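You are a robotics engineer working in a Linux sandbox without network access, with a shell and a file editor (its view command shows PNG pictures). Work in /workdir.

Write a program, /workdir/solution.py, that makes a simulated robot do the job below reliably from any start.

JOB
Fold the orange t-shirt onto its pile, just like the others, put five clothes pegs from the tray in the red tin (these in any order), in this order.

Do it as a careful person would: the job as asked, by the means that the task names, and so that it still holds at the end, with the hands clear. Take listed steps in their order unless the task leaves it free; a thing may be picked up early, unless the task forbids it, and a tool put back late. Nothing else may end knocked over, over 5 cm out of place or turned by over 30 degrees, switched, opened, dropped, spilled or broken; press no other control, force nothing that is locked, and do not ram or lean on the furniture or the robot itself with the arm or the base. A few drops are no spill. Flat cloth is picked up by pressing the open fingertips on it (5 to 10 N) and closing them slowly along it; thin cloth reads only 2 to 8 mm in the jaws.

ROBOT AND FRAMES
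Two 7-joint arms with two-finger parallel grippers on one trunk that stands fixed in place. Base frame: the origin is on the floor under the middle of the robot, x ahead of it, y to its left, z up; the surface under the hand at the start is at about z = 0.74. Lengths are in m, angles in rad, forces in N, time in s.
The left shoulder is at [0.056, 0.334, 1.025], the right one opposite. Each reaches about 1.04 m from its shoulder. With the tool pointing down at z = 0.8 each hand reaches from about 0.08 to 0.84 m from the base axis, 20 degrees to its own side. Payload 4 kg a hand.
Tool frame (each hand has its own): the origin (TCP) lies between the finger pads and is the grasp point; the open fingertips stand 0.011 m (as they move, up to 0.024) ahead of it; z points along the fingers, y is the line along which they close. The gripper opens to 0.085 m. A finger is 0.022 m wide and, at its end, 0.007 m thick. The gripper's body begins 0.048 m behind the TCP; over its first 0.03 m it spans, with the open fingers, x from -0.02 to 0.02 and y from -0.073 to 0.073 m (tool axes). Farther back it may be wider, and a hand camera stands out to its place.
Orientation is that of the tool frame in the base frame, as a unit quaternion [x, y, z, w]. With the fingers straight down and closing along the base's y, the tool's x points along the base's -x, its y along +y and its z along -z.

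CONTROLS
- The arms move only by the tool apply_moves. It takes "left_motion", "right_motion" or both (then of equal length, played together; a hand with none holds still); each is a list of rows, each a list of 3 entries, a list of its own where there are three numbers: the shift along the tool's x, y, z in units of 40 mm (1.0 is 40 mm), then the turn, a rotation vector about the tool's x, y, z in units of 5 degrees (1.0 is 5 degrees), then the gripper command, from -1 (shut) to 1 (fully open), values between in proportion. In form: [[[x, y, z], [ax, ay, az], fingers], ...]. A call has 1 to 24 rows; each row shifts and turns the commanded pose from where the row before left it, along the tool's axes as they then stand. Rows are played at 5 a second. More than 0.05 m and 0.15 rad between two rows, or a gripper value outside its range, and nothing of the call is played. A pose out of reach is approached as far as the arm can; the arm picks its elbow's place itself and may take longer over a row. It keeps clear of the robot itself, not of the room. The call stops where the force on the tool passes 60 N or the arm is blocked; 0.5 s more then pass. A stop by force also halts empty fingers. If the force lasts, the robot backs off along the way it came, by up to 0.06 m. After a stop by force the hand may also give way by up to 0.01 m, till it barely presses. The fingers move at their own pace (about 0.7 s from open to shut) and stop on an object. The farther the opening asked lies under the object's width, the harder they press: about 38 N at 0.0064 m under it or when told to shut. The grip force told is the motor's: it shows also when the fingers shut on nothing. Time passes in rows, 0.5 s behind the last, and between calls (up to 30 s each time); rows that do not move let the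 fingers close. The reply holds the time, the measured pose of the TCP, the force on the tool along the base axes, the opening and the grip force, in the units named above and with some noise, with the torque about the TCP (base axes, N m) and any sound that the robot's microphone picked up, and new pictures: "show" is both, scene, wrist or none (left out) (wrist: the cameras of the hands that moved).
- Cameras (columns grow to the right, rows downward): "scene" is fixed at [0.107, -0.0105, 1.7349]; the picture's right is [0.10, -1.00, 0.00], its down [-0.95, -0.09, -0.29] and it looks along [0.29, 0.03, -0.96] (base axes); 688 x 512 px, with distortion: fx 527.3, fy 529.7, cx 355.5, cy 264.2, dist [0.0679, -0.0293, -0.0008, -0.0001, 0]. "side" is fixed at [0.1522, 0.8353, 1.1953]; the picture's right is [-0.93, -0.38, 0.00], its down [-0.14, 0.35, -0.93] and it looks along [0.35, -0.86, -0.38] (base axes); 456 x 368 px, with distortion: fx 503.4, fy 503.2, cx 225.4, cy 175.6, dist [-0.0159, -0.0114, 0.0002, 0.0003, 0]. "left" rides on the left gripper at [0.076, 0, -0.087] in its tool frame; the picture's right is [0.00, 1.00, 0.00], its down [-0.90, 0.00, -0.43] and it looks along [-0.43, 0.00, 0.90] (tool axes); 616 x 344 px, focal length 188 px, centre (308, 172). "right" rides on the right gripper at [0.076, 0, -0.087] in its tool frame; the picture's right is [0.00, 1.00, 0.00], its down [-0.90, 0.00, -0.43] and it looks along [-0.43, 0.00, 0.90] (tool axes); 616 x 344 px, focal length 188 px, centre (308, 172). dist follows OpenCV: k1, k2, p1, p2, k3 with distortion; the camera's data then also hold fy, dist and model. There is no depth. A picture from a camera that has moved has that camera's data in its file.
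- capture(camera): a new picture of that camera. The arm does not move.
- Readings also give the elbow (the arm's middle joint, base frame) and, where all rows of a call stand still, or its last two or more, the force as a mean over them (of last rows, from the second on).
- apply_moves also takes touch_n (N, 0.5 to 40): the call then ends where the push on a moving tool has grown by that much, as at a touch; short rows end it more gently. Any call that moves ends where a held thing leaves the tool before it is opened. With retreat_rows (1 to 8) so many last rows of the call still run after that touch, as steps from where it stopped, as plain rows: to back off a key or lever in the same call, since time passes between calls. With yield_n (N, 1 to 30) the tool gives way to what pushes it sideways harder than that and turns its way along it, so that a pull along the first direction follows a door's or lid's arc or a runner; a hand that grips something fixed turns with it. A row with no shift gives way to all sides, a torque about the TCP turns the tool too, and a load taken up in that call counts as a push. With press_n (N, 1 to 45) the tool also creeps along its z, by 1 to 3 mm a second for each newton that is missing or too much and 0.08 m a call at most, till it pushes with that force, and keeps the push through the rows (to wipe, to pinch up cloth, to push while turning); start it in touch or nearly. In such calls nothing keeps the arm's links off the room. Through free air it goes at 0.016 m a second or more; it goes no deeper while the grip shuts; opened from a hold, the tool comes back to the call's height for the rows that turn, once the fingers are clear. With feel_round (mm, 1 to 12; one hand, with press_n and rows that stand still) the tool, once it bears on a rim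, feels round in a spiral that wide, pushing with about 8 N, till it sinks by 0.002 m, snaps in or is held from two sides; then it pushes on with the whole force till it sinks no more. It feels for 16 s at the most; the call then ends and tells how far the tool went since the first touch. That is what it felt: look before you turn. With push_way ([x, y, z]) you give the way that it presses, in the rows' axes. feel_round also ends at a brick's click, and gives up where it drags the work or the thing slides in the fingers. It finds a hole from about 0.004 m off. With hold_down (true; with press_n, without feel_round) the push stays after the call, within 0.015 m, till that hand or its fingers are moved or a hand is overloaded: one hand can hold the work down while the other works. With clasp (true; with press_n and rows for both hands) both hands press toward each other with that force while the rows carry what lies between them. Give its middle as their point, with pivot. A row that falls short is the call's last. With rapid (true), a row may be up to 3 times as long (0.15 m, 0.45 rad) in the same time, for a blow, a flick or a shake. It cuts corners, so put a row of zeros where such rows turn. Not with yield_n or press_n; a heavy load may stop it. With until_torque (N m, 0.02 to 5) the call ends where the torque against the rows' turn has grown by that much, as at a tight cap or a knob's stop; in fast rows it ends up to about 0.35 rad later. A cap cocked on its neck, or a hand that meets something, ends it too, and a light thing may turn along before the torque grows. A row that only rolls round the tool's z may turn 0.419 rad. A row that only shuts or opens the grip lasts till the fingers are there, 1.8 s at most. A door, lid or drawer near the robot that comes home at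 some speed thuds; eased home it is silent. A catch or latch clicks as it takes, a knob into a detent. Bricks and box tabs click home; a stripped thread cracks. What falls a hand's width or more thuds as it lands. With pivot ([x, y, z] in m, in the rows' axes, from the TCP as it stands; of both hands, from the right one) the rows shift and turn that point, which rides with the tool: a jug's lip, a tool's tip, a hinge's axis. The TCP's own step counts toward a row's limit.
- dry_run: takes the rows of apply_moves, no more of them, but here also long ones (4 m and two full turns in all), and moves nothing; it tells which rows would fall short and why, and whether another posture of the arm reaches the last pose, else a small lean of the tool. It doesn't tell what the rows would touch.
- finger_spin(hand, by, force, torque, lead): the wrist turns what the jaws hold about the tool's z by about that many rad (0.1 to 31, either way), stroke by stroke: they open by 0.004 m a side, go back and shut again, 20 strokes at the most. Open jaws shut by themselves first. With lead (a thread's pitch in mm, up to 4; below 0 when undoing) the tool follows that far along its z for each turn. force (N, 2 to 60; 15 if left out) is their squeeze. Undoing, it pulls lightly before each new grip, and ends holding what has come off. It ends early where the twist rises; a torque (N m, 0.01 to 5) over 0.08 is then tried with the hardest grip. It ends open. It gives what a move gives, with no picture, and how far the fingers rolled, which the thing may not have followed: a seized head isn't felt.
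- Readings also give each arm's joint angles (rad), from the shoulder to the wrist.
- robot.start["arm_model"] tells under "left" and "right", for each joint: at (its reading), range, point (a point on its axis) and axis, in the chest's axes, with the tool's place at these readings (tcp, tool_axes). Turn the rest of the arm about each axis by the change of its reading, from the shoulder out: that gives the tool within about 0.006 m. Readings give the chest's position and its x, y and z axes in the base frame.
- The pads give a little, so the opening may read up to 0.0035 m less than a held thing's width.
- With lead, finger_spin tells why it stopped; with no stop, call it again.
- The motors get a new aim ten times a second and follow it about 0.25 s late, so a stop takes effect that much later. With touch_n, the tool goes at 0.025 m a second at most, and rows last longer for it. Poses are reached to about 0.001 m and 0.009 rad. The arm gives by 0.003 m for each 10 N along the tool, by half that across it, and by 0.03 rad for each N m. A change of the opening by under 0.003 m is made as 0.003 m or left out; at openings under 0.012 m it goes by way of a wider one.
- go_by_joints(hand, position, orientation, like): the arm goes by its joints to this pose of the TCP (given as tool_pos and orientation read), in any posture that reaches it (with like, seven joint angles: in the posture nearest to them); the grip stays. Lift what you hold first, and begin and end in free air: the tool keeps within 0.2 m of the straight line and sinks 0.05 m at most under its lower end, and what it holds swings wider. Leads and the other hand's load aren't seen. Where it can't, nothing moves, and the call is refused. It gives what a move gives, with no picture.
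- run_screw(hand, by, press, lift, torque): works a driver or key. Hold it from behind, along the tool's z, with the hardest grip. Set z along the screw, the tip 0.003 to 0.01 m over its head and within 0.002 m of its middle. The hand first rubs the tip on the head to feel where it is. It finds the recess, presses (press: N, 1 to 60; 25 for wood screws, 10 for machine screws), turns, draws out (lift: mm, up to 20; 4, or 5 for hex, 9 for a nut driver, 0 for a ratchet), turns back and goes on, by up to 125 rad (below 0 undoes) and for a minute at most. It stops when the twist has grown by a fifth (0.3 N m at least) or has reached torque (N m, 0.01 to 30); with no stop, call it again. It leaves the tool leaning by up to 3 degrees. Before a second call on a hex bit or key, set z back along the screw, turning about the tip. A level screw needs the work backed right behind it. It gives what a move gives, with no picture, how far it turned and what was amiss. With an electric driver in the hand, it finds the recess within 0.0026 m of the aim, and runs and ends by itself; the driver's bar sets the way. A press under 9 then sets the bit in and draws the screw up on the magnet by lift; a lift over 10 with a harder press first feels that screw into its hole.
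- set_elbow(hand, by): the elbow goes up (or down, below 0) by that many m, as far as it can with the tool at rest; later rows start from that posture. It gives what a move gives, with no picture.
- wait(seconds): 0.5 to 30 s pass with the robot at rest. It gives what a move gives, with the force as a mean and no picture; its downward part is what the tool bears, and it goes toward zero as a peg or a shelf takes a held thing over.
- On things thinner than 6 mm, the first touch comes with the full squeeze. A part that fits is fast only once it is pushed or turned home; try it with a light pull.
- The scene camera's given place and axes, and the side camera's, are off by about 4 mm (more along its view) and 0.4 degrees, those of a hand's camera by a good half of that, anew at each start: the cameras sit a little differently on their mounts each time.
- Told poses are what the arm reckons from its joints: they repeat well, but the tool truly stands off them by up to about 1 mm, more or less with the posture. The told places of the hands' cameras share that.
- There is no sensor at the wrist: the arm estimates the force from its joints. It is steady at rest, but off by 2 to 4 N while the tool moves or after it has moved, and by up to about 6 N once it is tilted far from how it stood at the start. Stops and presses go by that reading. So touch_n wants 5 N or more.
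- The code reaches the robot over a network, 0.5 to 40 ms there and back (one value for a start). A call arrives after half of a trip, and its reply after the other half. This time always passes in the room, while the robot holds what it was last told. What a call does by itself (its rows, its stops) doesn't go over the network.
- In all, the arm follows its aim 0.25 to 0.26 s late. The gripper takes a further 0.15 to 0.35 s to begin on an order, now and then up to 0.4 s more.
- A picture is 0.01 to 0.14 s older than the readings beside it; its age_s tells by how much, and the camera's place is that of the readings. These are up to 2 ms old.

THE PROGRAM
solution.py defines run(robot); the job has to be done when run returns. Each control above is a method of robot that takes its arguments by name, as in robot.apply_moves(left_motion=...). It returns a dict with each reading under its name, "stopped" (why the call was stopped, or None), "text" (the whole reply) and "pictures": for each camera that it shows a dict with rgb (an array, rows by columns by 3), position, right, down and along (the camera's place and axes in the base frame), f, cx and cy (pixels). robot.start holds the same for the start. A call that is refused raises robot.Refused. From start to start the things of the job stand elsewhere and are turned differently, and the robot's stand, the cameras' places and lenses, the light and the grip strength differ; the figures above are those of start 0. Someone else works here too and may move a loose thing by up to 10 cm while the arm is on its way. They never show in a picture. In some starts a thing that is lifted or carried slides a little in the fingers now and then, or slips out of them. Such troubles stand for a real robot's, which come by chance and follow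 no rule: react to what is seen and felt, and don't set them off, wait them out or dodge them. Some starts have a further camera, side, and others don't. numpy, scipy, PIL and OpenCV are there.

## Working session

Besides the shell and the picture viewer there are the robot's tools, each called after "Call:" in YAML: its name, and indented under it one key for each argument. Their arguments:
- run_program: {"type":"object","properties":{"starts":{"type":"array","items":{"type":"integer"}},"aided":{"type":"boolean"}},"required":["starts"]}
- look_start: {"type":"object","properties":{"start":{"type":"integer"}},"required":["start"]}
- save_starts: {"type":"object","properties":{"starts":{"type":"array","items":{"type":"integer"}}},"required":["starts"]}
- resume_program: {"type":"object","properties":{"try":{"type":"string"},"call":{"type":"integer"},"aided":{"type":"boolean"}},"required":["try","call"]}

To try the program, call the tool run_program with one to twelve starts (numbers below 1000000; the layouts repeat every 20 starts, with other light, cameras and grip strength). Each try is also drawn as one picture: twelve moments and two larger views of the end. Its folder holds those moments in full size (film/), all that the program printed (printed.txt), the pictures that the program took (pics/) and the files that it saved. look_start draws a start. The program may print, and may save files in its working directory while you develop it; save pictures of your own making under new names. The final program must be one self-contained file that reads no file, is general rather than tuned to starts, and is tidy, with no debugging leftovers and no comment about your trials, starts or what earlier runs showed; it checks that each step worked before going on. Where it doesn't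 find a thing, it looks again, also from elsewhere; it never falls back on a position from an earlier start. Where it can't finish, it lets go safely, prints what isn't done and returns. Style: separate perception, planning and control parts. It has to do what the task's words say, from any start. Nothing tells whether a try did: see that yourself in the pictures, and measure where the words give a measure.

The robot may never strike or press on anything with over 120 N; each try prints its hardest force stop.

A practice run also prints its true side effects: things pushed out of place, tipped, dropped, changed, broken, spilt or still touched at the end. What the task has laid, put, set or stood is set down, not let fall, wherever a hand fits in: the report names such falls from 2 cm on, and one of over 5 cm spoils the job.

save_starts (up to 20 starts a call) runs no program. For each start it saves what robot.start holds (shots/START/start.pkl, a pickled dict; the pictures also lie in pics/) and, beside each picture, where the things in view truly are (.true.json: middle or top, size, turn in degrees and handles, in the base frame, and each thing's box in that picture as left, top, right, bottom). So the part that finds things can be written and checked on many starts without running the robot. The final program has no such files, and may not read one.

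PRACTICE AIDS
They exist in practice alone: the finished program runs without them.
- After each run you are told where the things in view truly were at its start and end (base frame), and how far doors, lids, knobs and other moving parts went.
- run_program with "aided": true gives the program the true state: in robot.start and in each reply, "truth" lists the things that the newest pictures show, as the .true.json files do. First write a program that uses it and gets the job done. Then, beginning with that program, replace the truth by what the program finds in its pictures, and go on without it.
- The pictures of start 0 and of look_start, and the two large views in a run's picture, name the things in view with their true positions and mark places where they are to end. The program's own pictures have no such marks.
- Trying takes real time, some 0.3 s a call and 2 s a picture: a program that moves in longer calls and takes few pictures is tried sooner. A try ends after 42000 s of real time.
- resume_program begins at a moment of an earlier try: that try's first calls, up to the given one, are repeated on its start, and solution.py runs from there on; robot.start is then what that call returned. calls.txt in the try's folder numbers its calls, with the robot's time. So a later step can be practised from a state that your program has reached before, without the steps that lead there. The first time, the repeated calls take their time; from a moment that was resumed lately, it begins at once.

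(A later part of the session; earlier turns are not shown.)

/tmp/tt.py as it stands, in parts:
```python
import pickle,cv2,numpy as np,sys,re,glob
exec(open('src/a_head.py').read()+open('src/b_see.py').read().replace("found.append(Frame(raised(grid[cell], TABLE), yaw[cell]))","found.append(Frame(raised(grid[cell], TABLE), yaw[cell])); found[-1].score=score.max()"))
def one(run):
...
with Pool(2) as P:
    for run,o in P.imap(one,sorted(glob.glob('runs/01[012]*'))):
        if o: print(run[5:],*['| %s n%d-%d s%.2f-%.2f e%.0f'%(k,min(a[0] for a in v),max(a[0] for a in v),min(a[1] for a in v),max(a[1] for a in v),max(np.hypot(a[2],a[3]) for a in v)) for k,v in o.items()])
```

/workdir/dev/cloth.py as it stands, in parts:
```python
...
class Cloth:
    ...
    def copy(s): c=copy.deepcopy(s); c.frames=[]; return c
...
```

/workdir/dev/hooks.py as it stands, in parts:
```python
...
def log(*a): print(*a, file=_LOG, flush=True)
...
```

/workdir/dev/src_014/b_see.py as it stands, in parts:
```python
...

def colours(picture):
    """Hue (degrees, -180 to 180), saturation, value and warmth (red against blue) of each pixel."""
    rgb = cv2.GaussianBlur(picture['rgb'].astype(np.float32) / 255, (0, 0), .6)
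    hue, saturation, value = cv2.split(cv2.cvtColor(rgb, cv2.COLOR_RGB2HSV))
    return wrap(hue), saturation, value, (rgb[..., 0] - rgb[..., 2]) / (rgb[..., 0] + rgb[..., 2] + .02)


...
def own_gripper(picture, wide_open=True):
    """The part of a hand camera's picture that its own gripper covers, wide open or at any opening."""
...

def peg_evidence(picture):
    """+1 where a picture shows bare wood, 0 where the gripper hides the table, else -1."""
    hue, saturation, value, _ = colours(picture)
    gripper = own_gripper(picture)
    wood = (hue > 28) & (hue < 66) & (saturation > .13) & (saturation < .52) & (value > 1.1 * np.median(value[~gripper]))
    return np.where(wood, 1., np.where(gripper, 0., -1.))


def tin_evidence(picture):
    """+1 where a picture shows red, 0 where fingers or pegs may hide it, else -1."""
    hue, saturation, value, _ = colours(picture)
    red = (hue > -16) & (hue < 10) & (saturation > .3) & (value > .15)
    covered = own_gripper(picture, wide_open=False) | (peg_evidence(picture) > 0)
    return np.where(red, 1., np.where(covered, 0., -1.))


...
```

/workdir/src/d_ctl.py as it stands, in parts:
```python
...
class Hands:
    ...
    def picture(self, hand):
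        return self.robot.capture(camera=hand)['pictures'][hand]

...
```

View /tmp/a.jpg

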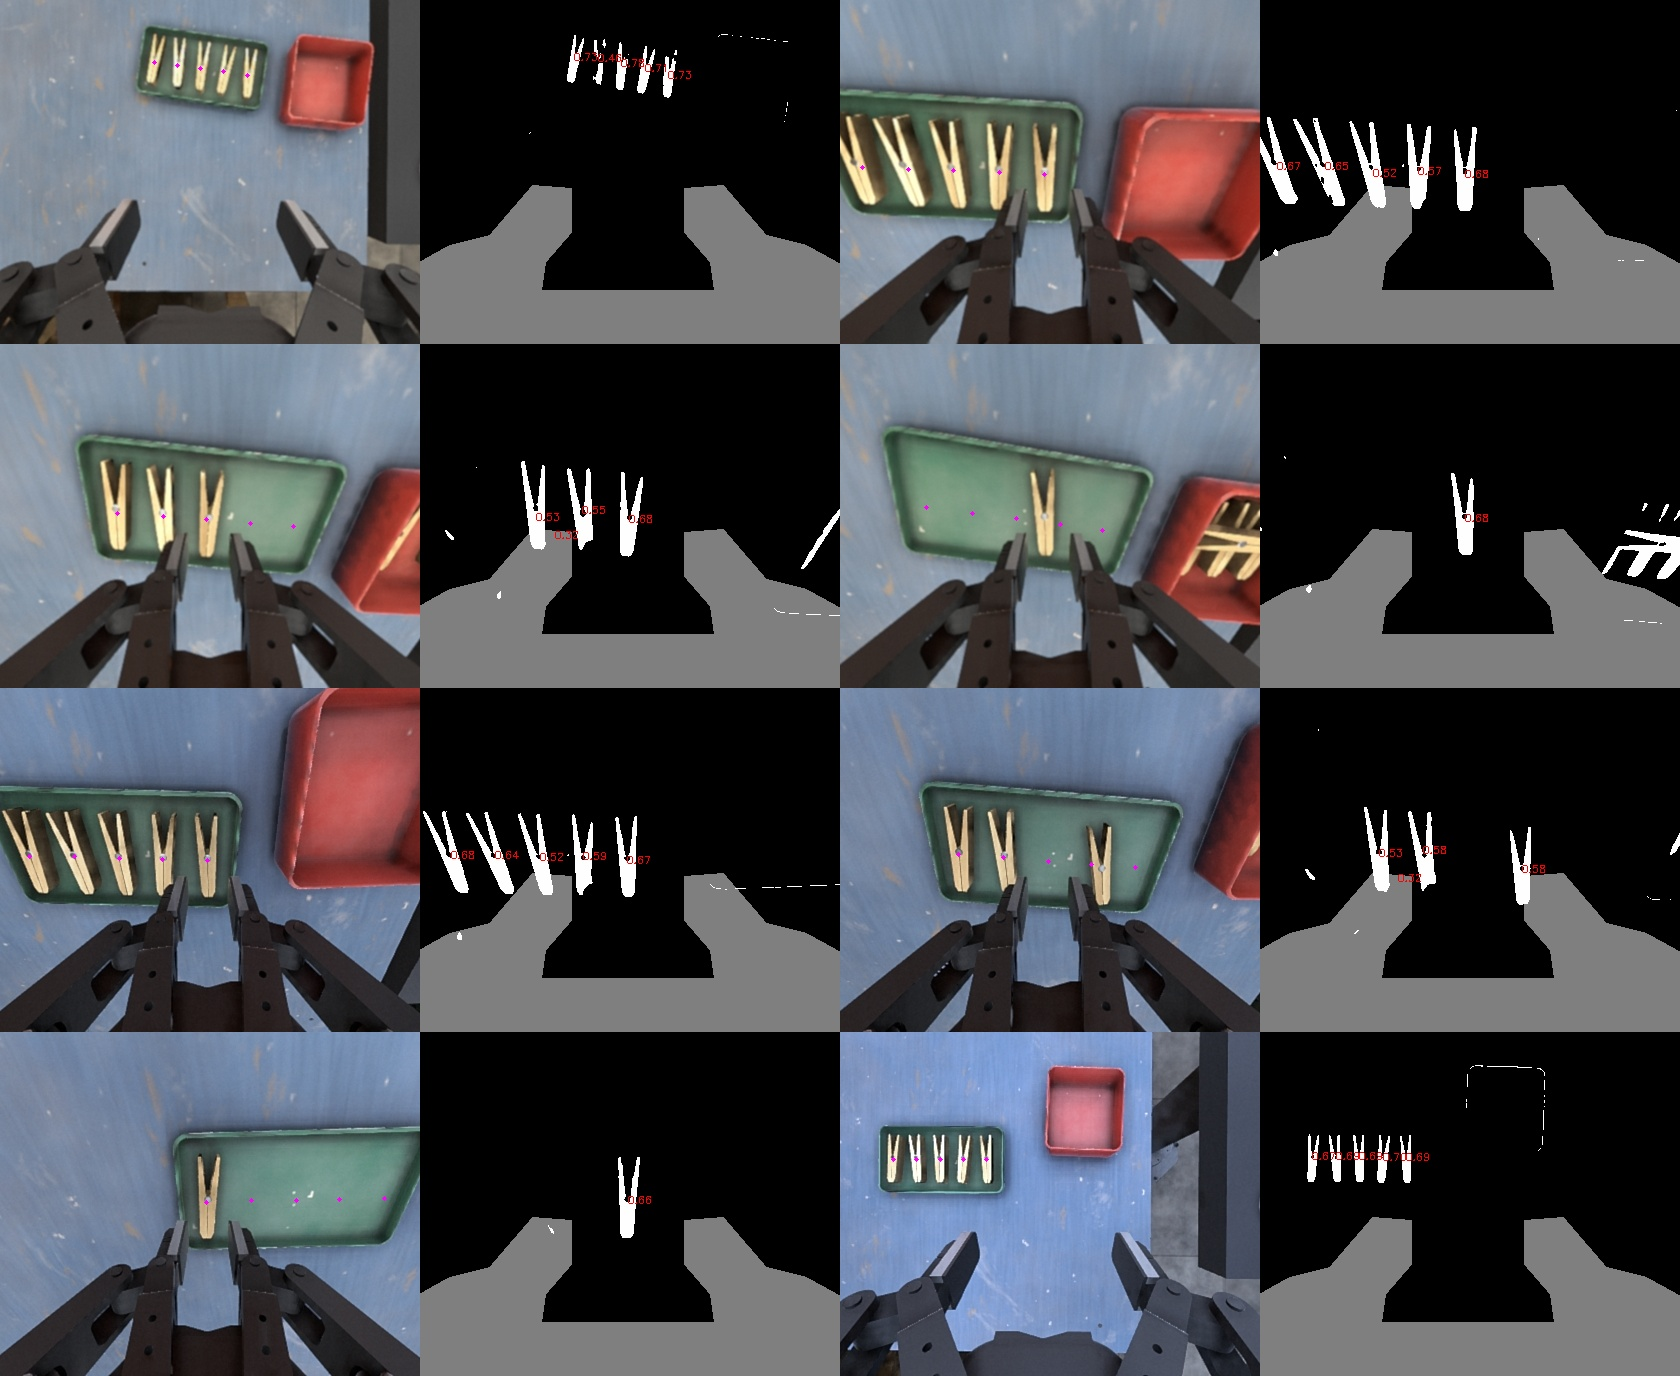

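```bash
cd /workdir; python3 - <<'E'
s=open('src/b_see.py').read()
a=s.index('def peg_evidence'); b=s.index('def tin_evidence')
s=s[:a]+'''def peg_evidence(picture):
    """+1 where a picture shows bare wood, paler and warmer than the table; 0 where the gripper hides it, else -1."""
    red, green, _ = cv2.split(smoothed(picture))
    warmth, gripper = colours(picture)[3], own_gripper(picture)
    pale = (red > 1.25 * np.median(red[~gripper])) & (green > .72 * red) & (green < 1.1 * red)
    wood = pale & ((warmth > np.percentile(warmth[~gripper], 30) + .17) | (red > .94))
    return np.where(wood, 1., np.where(gripper, 0., -1.))


'''+s[b:]
s=s.replace('''def colours(picture):''','''def smoothed(picture):
    return cv2.GaussianBlur(picture['rgb'].astype(np.float32) / 255, (0, 0), .6)


def colours(picture):''').replace("    rgb = cv2.GaussianBlur(picture['rgb'].astype(np.float32) / 255, (0, 0), .6)\n","    rgb = smoothed(picture)\n")
open('src/b_see.py','w').write(s)
E
time python3 dev/pegtest2.py "[old]" "011 012 013 015"; sed -i "s/runs\/01\[012\]\*/runs\/01[235]*/" /tmp/tt.py; time python3 /tmp/tt.py
```

```text
rule 0
   | worst 0.56(69) med 0.68 miss 0 false 0.31(68) n0 err 7.1 | worst 0.00(13) med 0.67 miss 2 false 0.68(69) n1 err 13.5
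   | worst 0.45(69) med 0.68 miss 0 false 0.45(35) n1 err 7.1 | worst 0.00(13) med 0.66 miss 2 false 0.68(69) n1 err 13.5
   | worst 0.47(69) med 0.67 miss 0 false 0.31(68) n0 err 7.1 | worst 0.00(13) med 0.66 miss 7 false 0.68(69) n1 err 13.5
012_start13 | survey n1-1 s0.63-0.64 e19 | low n1-1 s0.55-0.67 e3
012_start17 | survey n1-1 s0.54-0.63 e21 | low n1-1 s0.56-0.58 e5 | high n1-1 s0.69-0.73 e4
012_start19 | survey n1-1 s0.75-0.77 e4 | low n1-1 s0.54-0.58 e4
012_start3 | survey n1-1 s0.65-0.67 e19 | low n1-1 s0.56-0.66 e3
012_start4 | survey n1-1 s0.58-0.63 e23 | low n1-1 s0.56-0.68 e5
012_start6 | survey n1-1 s0.89-0.93 e2 | low n1-1 s0.57-0.59 e4
012_start8 | survey n1-1 s0.62-0.64 e9 | low n1-1 s0.51-0.57 e11
013_start40 | survey n1-1 s0.49-0.51 e15 | high n1-1 s0.68-0.76 e5
013_start43 | survey n1-1 s0.65-0.65 e19 | high n1-1 s0.70-0.77 e4
013_start47 | survey n1-1 s0.69-0.71 e4 | high n1-1 s0.71-0.74 e4
013_start48 | survey n1-1 s0.68-0.69 e8 | high n1-1 s0.66-0.75 e6
013_start50 | survey n1-1 s0.68-0.69 e19 | high n1-1 s0.60-0.77 e4
013_start54 | survey n1-1 s0.71-0.77 e5 | high n1-1 s0.72-0.74 e6
013_start55 | survey n1-1 s0.69-0.70 e4 | high n1-1 s0.67-0.74 e4
013_start57 | survey n1-1 s0.59-0.65 e22 | high n1-1 s0.67-0.77 e6
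013_start58 | survey n1-1 s0.78-0.79 e8 | high n1-1 s0.70-0.74 e4
015_start60 | survey n1-1 s0.61-0.64 e11 | high n1-1 s0.71-0.77 e7
015_start61 | survey n1-1 s0.74-0.75 e6 | high n1-1 s0.72-0.73 e3
015_start62 | survey n1-1 s0.76-0.79 e4 | high n1-1 s0.71-0.72 e1
015_start63 | survey n1-1 s0.63-0.63 e19 | high n1-1 s0.67-0.74 e6
015_start65 | survey n1-1 s0.67-0.77 e15 | high n1-1 s0.69-0.73 e2
015_start68 | survey n1-1 s0.69-0.70 e9 | high n1-1 s0.68-0.75 e6
015_start69 | survey n1-1 s0.57-0.60 e8 | high n1-1 s0.61-0.74 e6
015_start70 | survey n1-1 s0.66-0.69 e17 | high n1-1 s0.67-0.77 e4
015_start74 | survey n1-1 s0.66-0.70 e17 | high n1-1 s0.64-0.74 e4
015_start76 | survey n1-1 s0.58-0.66 e28 | high n1-1 s0.67-0.80 e4
015_start77 | survey n1-1 s0.56-0.57 e22 | high n1-1 s0.69-0.80 e3
015_start78 | survey n1-1 s0.62-0.85 e14 | high n1-1 s0.68-0.70 e3
real	1m17.593s
user	2m25.342s
sys	0m2.328s

real	1m4.272s
user	2m0.142s
sys	0m6.053s
```

```bash
cd /workdir; cat dev/fin.py; python3 dev/fin.py 015 .0011
```

```text
# fin.py RUNPREFIX [px]: last cloth look, in the pile's true frame, with the pile's outline drawn in
import sys,os; sys.path.insert(0,'/workdir/dev')
from looks import *
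import json
PILE=json.load(open('/workdir/dev/piles.json'))
px=float(sys.argv[2]) if len(sys.argv)>2 else .001; ims=[]
for run in sorted(glob.glob('/workdir/runs/%s*'%sys.argv[1]),key=lambda r:int(r.split('start')[1])):
    L=looks(run); fs,ctr=L[-1]; n=run.split('start')[1]; x,y,a=PILE.get(str(int(n)%20),(*L[0][1],0))
    if np.hypot(ctr[0]-x,ctr[1]-y)>.15: continue
    im=top([q for f in fs for q in pickle.load(open(f,'rb')).values()],.792,(x,y),(.6,.6),px); c=im.shape[0]/2
    im=cv2.warpAffine(im,cv2.getRotationMatrix2D((c,c),-a,1),im.shape[:2]); h,w=int(.23/px),int(.19/px); im=im[int(c)-h:int(c)+h,int(c)-w:int(c)+w].copy()
    for d,col in((0,(0,255,0)),(.025,(255,255,255))): cv2.rectangle(im,(int(w-(.143+d)/px),int(h-(.186+d)/px)),(int(w+(.143+d)/px),int(h+(.186+d)/px)),col,1)
    cv2.putText(im,n,(5,14),0,.5,(0,255,255)); ims.append(im)
n=min(len(ims),max(1,1600//ims[0].shape[1])); ims+=[ims[0]*0]*(-len(ims)%n)
cv2.imwrite('/tmp/a.jpg',np.vstack([np.hstack(ims[i:i+n]) for i in range(0,len(ims),n)]))
```

View /tmp/a.jpg

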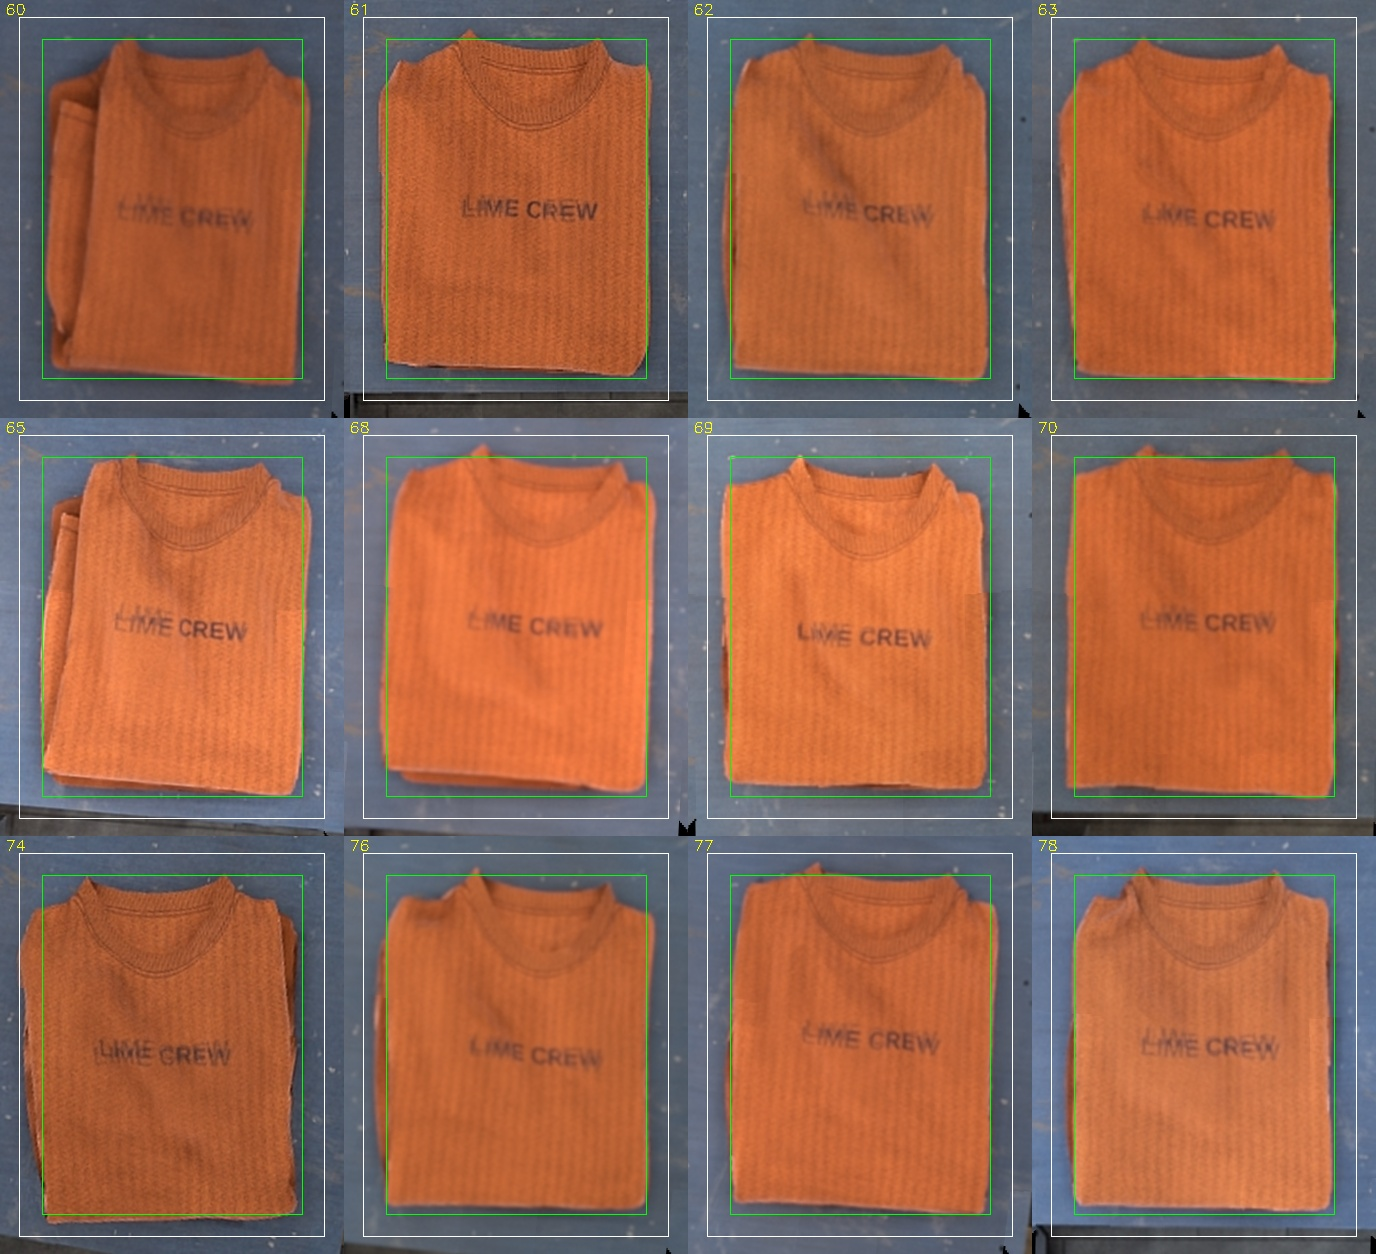

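```bash
cd /workdir; python3 - <<'E'
import glob,re,json,numpy as np
PILE=json.load(open('dev/piles.json'))
for r in sorted(glob.glob('runs/015_*'))+sorted(glob.glob('runs/012_*')):
    L=open(r+'/log.txt').read().split('\n'); n=int(r.split('start')[1]); x,y,a=PILE[str(n%20)]
    T=[eval(l[4:]) for l in L if l.startswith('TOW')]
    if len(T)<2: continue
    def loc(p): d=np.array(p[:2])-(x,y); c,s=np.cos(np.radians(a)),np.sin(np.radians(a)); return np.array([c*d[0]+s*d[1],-s*d[0]+c*d[1]])
    tr=[l for l in L if 'truth' in l][-1]; C,neck=eval('('+tr[9:tr.rindex(']')+1].replace(']] [',']], [')+')')
    print(r[5:],'pile %.2f %.2f %3.0f'%(x,y,a),'| stage',loc(T[1][0][0]).round(3),'%.0f'%(T[1][0][1]-a),'| path',[round(t[1]-a) for t in T[1][1:]],'goal',(1e3*loc(T[1][-1][0])).round(0),'| neck',(1e3*loc(neck)).round(0),'hem',(1e3*(loc(C[0])+loc(C[1]))/2).round(0))
E
```

```text
015_start60 pile 0.47 -0.66   3 | stage [0.309 0.323] 40 | path [23, 6, 0] goal [-8.  0.] | neck [170. -22.] hem [ 95. -22.]
015_start61 pile 0.46 -0.62   0 | stage [0.31  0.308] 46 | path [22, 2, -1, -1] goal [-3. -5.] | neck [177. -20.] hem [100.  15.]
015_start62 pile 0.48 -0.70   3 | stage [0.309 0.319] 43 | path [23, 4, -1] goal [-6. -1.] | neck [173. -18.] hem [92.  5.]
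015_start63 pile 0.54 -0.75   5 | stage [0.306 0.315] 46 | path [22, 2, -1, -1] goal [-5. -3.] | neck [167.  -7.] hem [91. -0.]
015_start65 pile 0.42 -0.65   5 | stage [0.304 0.322] 45 | path [24, 6, 0] goal [-6.  1.] | neck [177. -26.] hem [109. -10.]
015_start68 pile 0.45 -0.54   3 | stage [0.315 0.306] 47 | path [23, 3, -3, -1] goal [-2. -6.] | neck [177. -32.] hem [100. -25.]
015_start69 pile 0.47 -0.68  -1 | stage [0.324 0.316] 41 | path [21, 2, 0, 0] goal [-3. -2.] | neck [166.  -7.] hem [106.  11.]
015_start70 pile 0.41 -0.60   1 | stage [0.293 0.327] 50 | path [26, 5, -2, -1] goal [-6. -3.] | neck [184. -12.] hem [92. 10.]
015_start74 pile 0.55 -0.69  10 | stage [0.3   0.328] 47 | path [25, 6, -1, -1] goal [-5.  1.] | neck [170.  17.] hem [82. 28.]
015_start76 pile 0.50 -0.74   6 | stage [0.311 0.311] 44 | path [22, 3, -1, -1] goal [-3. -3.] | neck [171. -24.] hem [107.   8.]
015_start77 pile 0.50 -0.75   7 | stage [0.312 0.322] 45 | path [23, 5, 0, 0] goal [-3. -2.] | neck [183. -24.] hem [87. -3.]
015_start78 pile 0.51 -0.59   1 | stage [0.321 0.312] 42 | path [21, 2, 0] goal [-4. -2.] | neck [178.  -3.] hem [95. 20.]
012_start13 pile 0.45 -0.68   5 | stage [0.303 0.306] 44 | path [21, -1, 0, 0] goal [-6. -2.] | neck [152.  -8.] hem [93. 20.]
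012_start17 pile 0.50 -0.75   7 | stage [0.305 0.322] 45 | path [23, 3, 0, 0] goal [-4.  2.] | neck [155.   7.] hem [86.  4.]
012_start19 pile 0.52 -0.67  -1 | stage [0.307 0.316] 45 | path [22, 0, -4, -1] goal [-4.  2.] | neck [151.  22.] hem [73. 37.]
012_start3 pile 0.54 -0.75   5 | stage [0.302 0.312] 43 | path [21, 2, -1, -1] goal [-5. -1.] | neck [132.  10.] hem [102.  33.]
012_start4 pile 0.51 -0.74   3 | stage [0.296 0.321] 48 | path [26, 5, -4, -1] goal [-4.  1.] | neck [131.  24.] hem [98. 37.]
012_start6 pile 0.56 -0.60  15 | stage [0.298 0.303] 45 | path [21, -1, 0, 0] goal [-8. -4.] | neck [141.   4.] hem [96.  5.]
012_start8 pile 0.45 -0.54   3 | stage [0.308 0.305] 45 | path [21, -1, -4, -1] goal [-2. -4.] | neck [148.   4.] hem [89.  9.]
```

```bash
cd /workdir; cat > dev/towerr.py <<'E'
import glob,re,json,numpy as np,sys
PILE=json.load(open('dev/piles.json'))
def tr(l): C,neck=eval('('+l[9:l.rindex(']')+1].replace(']] [',']], [')+')'); return np.array(C),np.array(neck)
def loc(p,f): d=np.array(p[:2])-f[:2]; c,s=np.cos(np.radians(f[2])),np.sin(np.radians(f[2])); return 1e3*np.array([c*d[0]+s*d[1],-s*d[0]+c*d[1]])
for r in sum([sorted(glob.glob('runs/%s_*'%a)) for a in sys.argv[1:]],[]):
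    L=open(r+'/log.txt').read().split('\n'); n=int(r.split('start')[1]); pile=np.array(PILE[str(n%20)])
    I=[i for i,l in enumerate(L) if l.startswith('TOW')]
    if len(I)<2: continue
    T=[eval(L[i][4:]) for i in I]; s=''
    def show(l,f): C,k=tr(l); return 'n %3.0f %3.0f h %3.0f %3.0f'%(*loc(k,f),*loc(C[:2].mean(0),f))
    F=lambda t:np.r_[t[0],t[1]]
    looks=[i for i,l in enumerate(L) if l.startswith('LOOK')]
    before=[[l for l in L[:i] if 'truth' in l] for i in I]
    s=['first '+show(L[[i for i in looks if i<I[0]][-2]+1],F(T[0][0])),'stage '+show(before[1][-1],F(T[1][0])),'goal '+show([l for l in L if 'truth' in l][-1],F(T[1][-1])),'true '+show([l for l in L if 'truth' in l][-1],pile)]
    print('%-12s'%r[5:],' | '.join(s),'| pile yaw %.0f'%pile[2])
E
python3 dev/towerr.py 015 012; grep -n "TRAIL =\|BITE, OPENING\|HELD =" dev/src_012/c_plan.py src/c_plan.py; diff <(sed -n '/^class Tow/,/^PEG_OPENING/p' dev/src_012/c_plan.py) <(sed -n '/^class Tow/,/^PEG_OPENING/p' src/c_plan.py)
```

```text
015_start60  first n 160 -18 h  82 -17 | stage n 178  -2 h  91 -14 | goal n 178 -22 h 103 -22 | true n 170 -22 h  95 -22 | pile yaw 3
015_start61  first n 176 -17 h  88   8 | stage n 179 -13 h  94  15 | goal n 180 -12 h 103  22 | true n 177 -20 h 100  15 | pile yaw 0
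015_start62  first n 173 -14 h  83  -6 | stage n 177  -9 h  88  -3 | goal n 180 -14 h  98   8 | true n 173 -18 h  92   5 | pile yaw 3
015_start63  first n 171 -14 h  86 -24 | stage n 178 -17 h  92 -21 | goal n 172  -1 h  96   4 | true n 167  -7 h  91  -0 | pile yaw 5
015_start65  first n 160 -13 h  91  -5 | stage n 177  -7 h 100  -4 | goal n 183 -26 h 115 -11 | true n 177 -26 h 109 -10 | pile yaw 5
015_start68  first n 127 -29 h  88 -28 | stage n 174 -12 h  90 -16 | goal n 179 -23 h 103 -18 | true n 177 -32 h 100 -25 | pile yaw 3
015_start69  first n 168  -6 h  92  -4 | stage n 169  -4 h  96   1 | goal n 169  -5 h 109  13 | true n 166  -7 h 106  11 | pile yaw -1
015_start70  first n 180  -1 h  84  10 | stage n 184  -0 h  87   9 | goal n 190  -6 h  98  14 | true n 184 -12 h  92  10 | pile yaw 1
015_start74  first n 166  -2 h  82   6 | stage n 183  -3 h  87   6 | goal n 175  19 h  86  28 | true n 170  17 h  82  28 | pile yaw 10
015_start76  first n 176 -14 h  91  -8 | stage n 175 -19 h  98  -5 | goal n 175 -18 h 110  12 | true n 171 -24 h 107   8 | pile yaw 6
015_start77  first n 187 -10 h  80  -6 | stage n 186  -7 h  81  -3 | goal n 187 -22 h  91  -1 | true n 183 -24 h  87  -3 | pile yaw 7
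015_start78  first n 177 -12 h  89   7 | stage n 179  -7 h  95  14 | goal n 182  -1 h  99  22 | true n 178  -3 h  95  20 | pile yaw 1
012_start13  first n -528   0 h 130  -1 | stage n 171 -11 h 104   2 | goal n 158  -6 h  99  22 | true n 152  -8 h  93  20 | pile yaw 5
012_start17  first n -532  15 h 112  -4 | stage n 167  -4 h  90 -20 | goal n 159   5 h  89   2 | true n 155   7 h  86   4 | pile yaw 7
012_start19  first n -496   4 h 160   9 | stage n 172   2 h  92   9 | goal n 154  22 h  77  36 | true n 151  22 h  73  37 | pile yaw -1
012_start3   first n -534  15 h 124  -5 | stage n 156 -10 h 118   0 | goal n 137  13 h 106  35 | true n 132  10 h 102  33 | pile yaw 5
012_start4   first n -520  -2 h 133   9 | stage n 156   3 h 110   6 | goal n 135  25 h 101  38 | true n 131  24 h  98  37 | pile yaw 3
012_start6   first n -508  -2 h 149 -19 | stage n 166  -8 h 109  -9 | goal n 149   8 h 104   9 | true n 141   4 h  96   5 | pile yaw 15
012_start8   first n -516   0 h 133 -32 | stage n 166  -9 h 100  -8 | goal n 150  11 h  91  14 | true n 148   4 h  89   9 | pile yaw 3
dev/src_012/c_plan.py:227:    BITE, OPENING, INSET = .04, .062, .028
dev/src_012/c_plan.py:228:    HELD = .018         # from the fold to the jaws that hold it
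dev/src_012/c_plan.py:230:    TRAIL = .24         # from the held corner to the axle, the point that never moves sideways
src/c_plan.py:229:    BITE, OPENING, INSET = .04, .062, .028
src/c_plan.py:230:    HELD = .025         # from the fold to the jaws that hold it
src/c_plan.py:231:    TRAIL = .24         # from the held corner to the axle, the point that never moves sideways
4,5c4
<     HELD = .018         # from the fold to the jaws that hold it
<     HEAVY = -.02        # the u of the packet's centre of weight
---
>     HELD = .025         # from the fold to the jaws that hold it
8,9c7,8
<     def __init__(self, arm, packet, goal):
<         self.arm = arm
---
>     def __init__(self, arm, packet, goal, pile):
>         self.arm, self.pile, self.shape = arm, pile, Kind(packet.length, packet.width, TABLE)
11c10
<         self.skew = azimuth(self.hitch - (self.HEAVY, 0))
---
>         self.skew = azimuth(self.hitch)
28c27
<         stations = np.searchsorted(progress, np.linspace(0, progress[-1], 2 + int(progress[-1] / .045)))
---
>         stations = np.searchsorted(progress, np.linspace(0, progress[-1], 2 + int(progress[-1] / .023)))
31c30,35
<     def carry(self, passed, pile):
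---
>     def progress(self, view):
>         """The number of the frame at which a top view shows the packet."""
>         evidence = np.where(view.cloth, 1, -1) * view.seen * ~self.pile.covers(view.grid)
>         return int(np.argmax([evidence[self.shape.covers(frame, view.grid)].sum() for frame in self.frames]))
> 
>     def carry(self, passed):
33c37
<         frames = self.frames[passed:]
---
>         frames, pile = self.frames[passed:], self.pile
```

```bash
cd /workdir; cat > /tmp/t.py <<'E'
import glob,re,json,numpy as np,sys,pickle
exec(open('dev/towerr.py').read().split('for r in')[0])
for r in sum([sorted(glob.glob('runs/%s_*'%a)) for a in sys.argv[1:]],[]):
    L=open(r+'/log.txt').read().split('\n'); n=int(r.split('start')[1]); pile=np.array(PILE[str(n%20)])
    I=[i for i,l in enumerate(L) if l.startswith('TOW')]
    if len(I)<2: continue
    T=[eval(L[i][4:]) for i in I]; F=lambda t:np.r_[t[0],t[1]]
    def v(l,f): C,k=tr(l); return np.array([loc(k,f)[1],loc(C[:2].mean(0),f)[1]])
    d=v([l for l in L if 'truth' in l][-1],F(T[1][-1]))-v([l for l in L[:I[1]] if 'truth' in l][-1],F(T[1][0]))
    o=[]
    for k in('pinch','down'):
        p=pickle.load(open(sorted(glob.glob(r+'/snap_*_%s.pkl'%k))[-1],'rb'))['right']; z=-.43*np.array(p['down'])+.9*np.array(p['along']); x=-.9*np.array(p['down'])-.43*np.array(p['along'])
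        o.append('%s x %3.0f y %3.0f'%(k,np.degrees(np.arcsin(x[2])),np.degrees(np.arcsin(p['right'][2]))))
    w=[re.search(r'w=(\S+) g=(\S+)',l).groups() for l in L[I[1]:] if l.startswith(('pinch','tow'))][1:3]
    lk=[l for l in L[:I[1]] if l.startswith('LOOK')][-1]
    print('%-12s'%r[5:],d.round(0),*o,w,lk[lk.find('yaw'):lk.find('area')])
E
python3 /tmp/t.py 015 012
```

```text
015_start60  [-21.  -8.] pinch x   0 y   0 down x   0 y  -0 [('0.0080', '14'), ('0.0080', '14')] yaw 43.5 0.374 x 0.276 flanks 0.134 -0.135 
015_start61  [1. 7.] pinch x   1 y   0 down x   0 y   0 [('0.0083', '9'), ('0.0080', '7')] yaw -44.2 0.297 x 0.376 flanks 0.173 -0.186 
015_start62  [-5. 11.] pinch x   4 y  -0 down x   0 y   0 [('0.0073', '24'), ('0.0067', '23')] yaw -43.6 0.290 x 0.375 flanks 0.172 -0.184 
015_start63  [16. 24.] pinch x  17 y   0 down x   0 y   0 [('0.0079', '19'), ('0.0072', '16')] yaw -39.3 0.303 x 0.375 flanks 0.175 -0.185 
015_start65  [-19.  -6.] pinch x   0 y   0 down x  -0 y   0 [('0.0080', '10'), ('0.0071', '9')] yaw -39.9 0.283 x 0.368 flanks 0.174 -0.181 
015_start68  [-12.  -2.] pinch x   0 y   0 down x   0 y  -0 [('0.0064', '33'), ('0.0053', '29')] yaw -40.4 0.295 x 0.371 flanks 0.170 -0.183 
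015_start69  [-1. 13.] pinch x   6 y  -0 down x  -0 y  -0 [('0.0063', '10'), ('0.0056', '7')] yaw 40.3 0.367 x 0.292 flanks 0.143 -0.145 
015_start70  [-6.  6.] pinch x   0 y  -0 down x  -0 y   0 [('0.0072', '18'), ('0.0060', '16')] yaw -38.8 0.306 x 0.383 flanks 0.175 -0.191 
015_start74  [22. 22.] pinch x  10 y   0 down x  -0 y  -0 [('0.0084', '19'), ('0.0072', '14')] yaw -32.9 0.296 x 0.379 flanks 0.176 -0.188 
015_start76  [ 1. 18.] pinch x   9 y  -0 down x   0 y  -0 [('0.0080', '9'), ('0.0077', '7')] yaw -40.4 0.299 x 0.373 flanks 0.167 -0.186 
015_start77  [-15.   2.] pinch x   9 y  -0 down x  -0 y  -1 [('0.0084', '26'), ('0.0076', '25')] yaw -38.3 0.291 x 0.382 flanks 0.179 -0.189 
015_start78  [6. 8.] pinch x   8 y  -0 down x  -0 y   0 [('0.0080', '17'), ('0.0076', '15')] yaw 43.0 0.375 x 0.289 flanks 0.138 -0.140 
012_start13  [ 5. 20.] pinch x   0 y  -0 down x  -0 y  -0 [('0.0088', '14')] yaw -41.3 0.290 x 0.363 flanks 0.169 -0.181 
012_start17  [ 9. 21.] pinch x   7 y   0 down x   0 y   0 [('0.0076', '12')] yaw -37.9 0.282 x 0.366 flanks 0.173 -0.181 
012_start19  [20. 27.] pinch x  15 y   0 down x  -0 y  -0 [('0.0082', '21')] yaw 43.7 0.372 x 0.298 flanks 0.144 -0.148 
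012_start3   [24. 35.] pinch x  14 y   0 down x   0 y   0 [('0.0076', '15')] yaw -41.5 0.287 x 0.357 flanks 0.160 -0.175 
012_start4   [23. 32.] pinch x  11 y   0 down x   0 y  -0 [('0.0076', '34')] yaw -38.9 0.288 x 0.352 flanks 0.163 -0.174 
012_start6   [16. 19.] pinch x   7 y   0 down x   0 y   0 [('0.0083', '12')] yaw -30.0 0.290 x 0.362 flanks 0.171 -0.178 
012_start8   [20. 22.] pinch x   0 y  -0 down x  -0 y  -0 [('0.0075', '12')] yaw -42.1 0.305 x 0.368 flanks 0.173 -0.181 
```

```bash
cd /workdir; python3 - <<'E'
import pickle,cv2,numpy as np,glob
ims=[]
for n in (74,63,78,76,61,69,62,70,68,77,65,60):
    r='runs/015_start%s/'%n
    d=pickle.load(open(sorted(glob.glob(r+'snap_*_down.pkl'))[-1],'rb')); p=pickle.load(open(sorted(glob.glob(r+'snap_*_pinch.pkl'))[-1],'rb'))
    c=lambda q:cv2.resize(q['rgb'][100:300,200:416,::-1],(280,260),interpolation=cv2.INTER_CUBIC)
    im=np.hstack([c(p['right']),c(d['right'])]); im=(255*(im/255.)**.7).astype('u1').copy(); cv2.putText(im,str(n),(5,20),0,.7,(0,255,255),2); ims.append(im)
cv2.imwrite('/tmp/a.jpg',np.vstack([np.hstack(ims[i:i+3]) for i in range(0,12,3)]))
E
```

```text
(no output)
```

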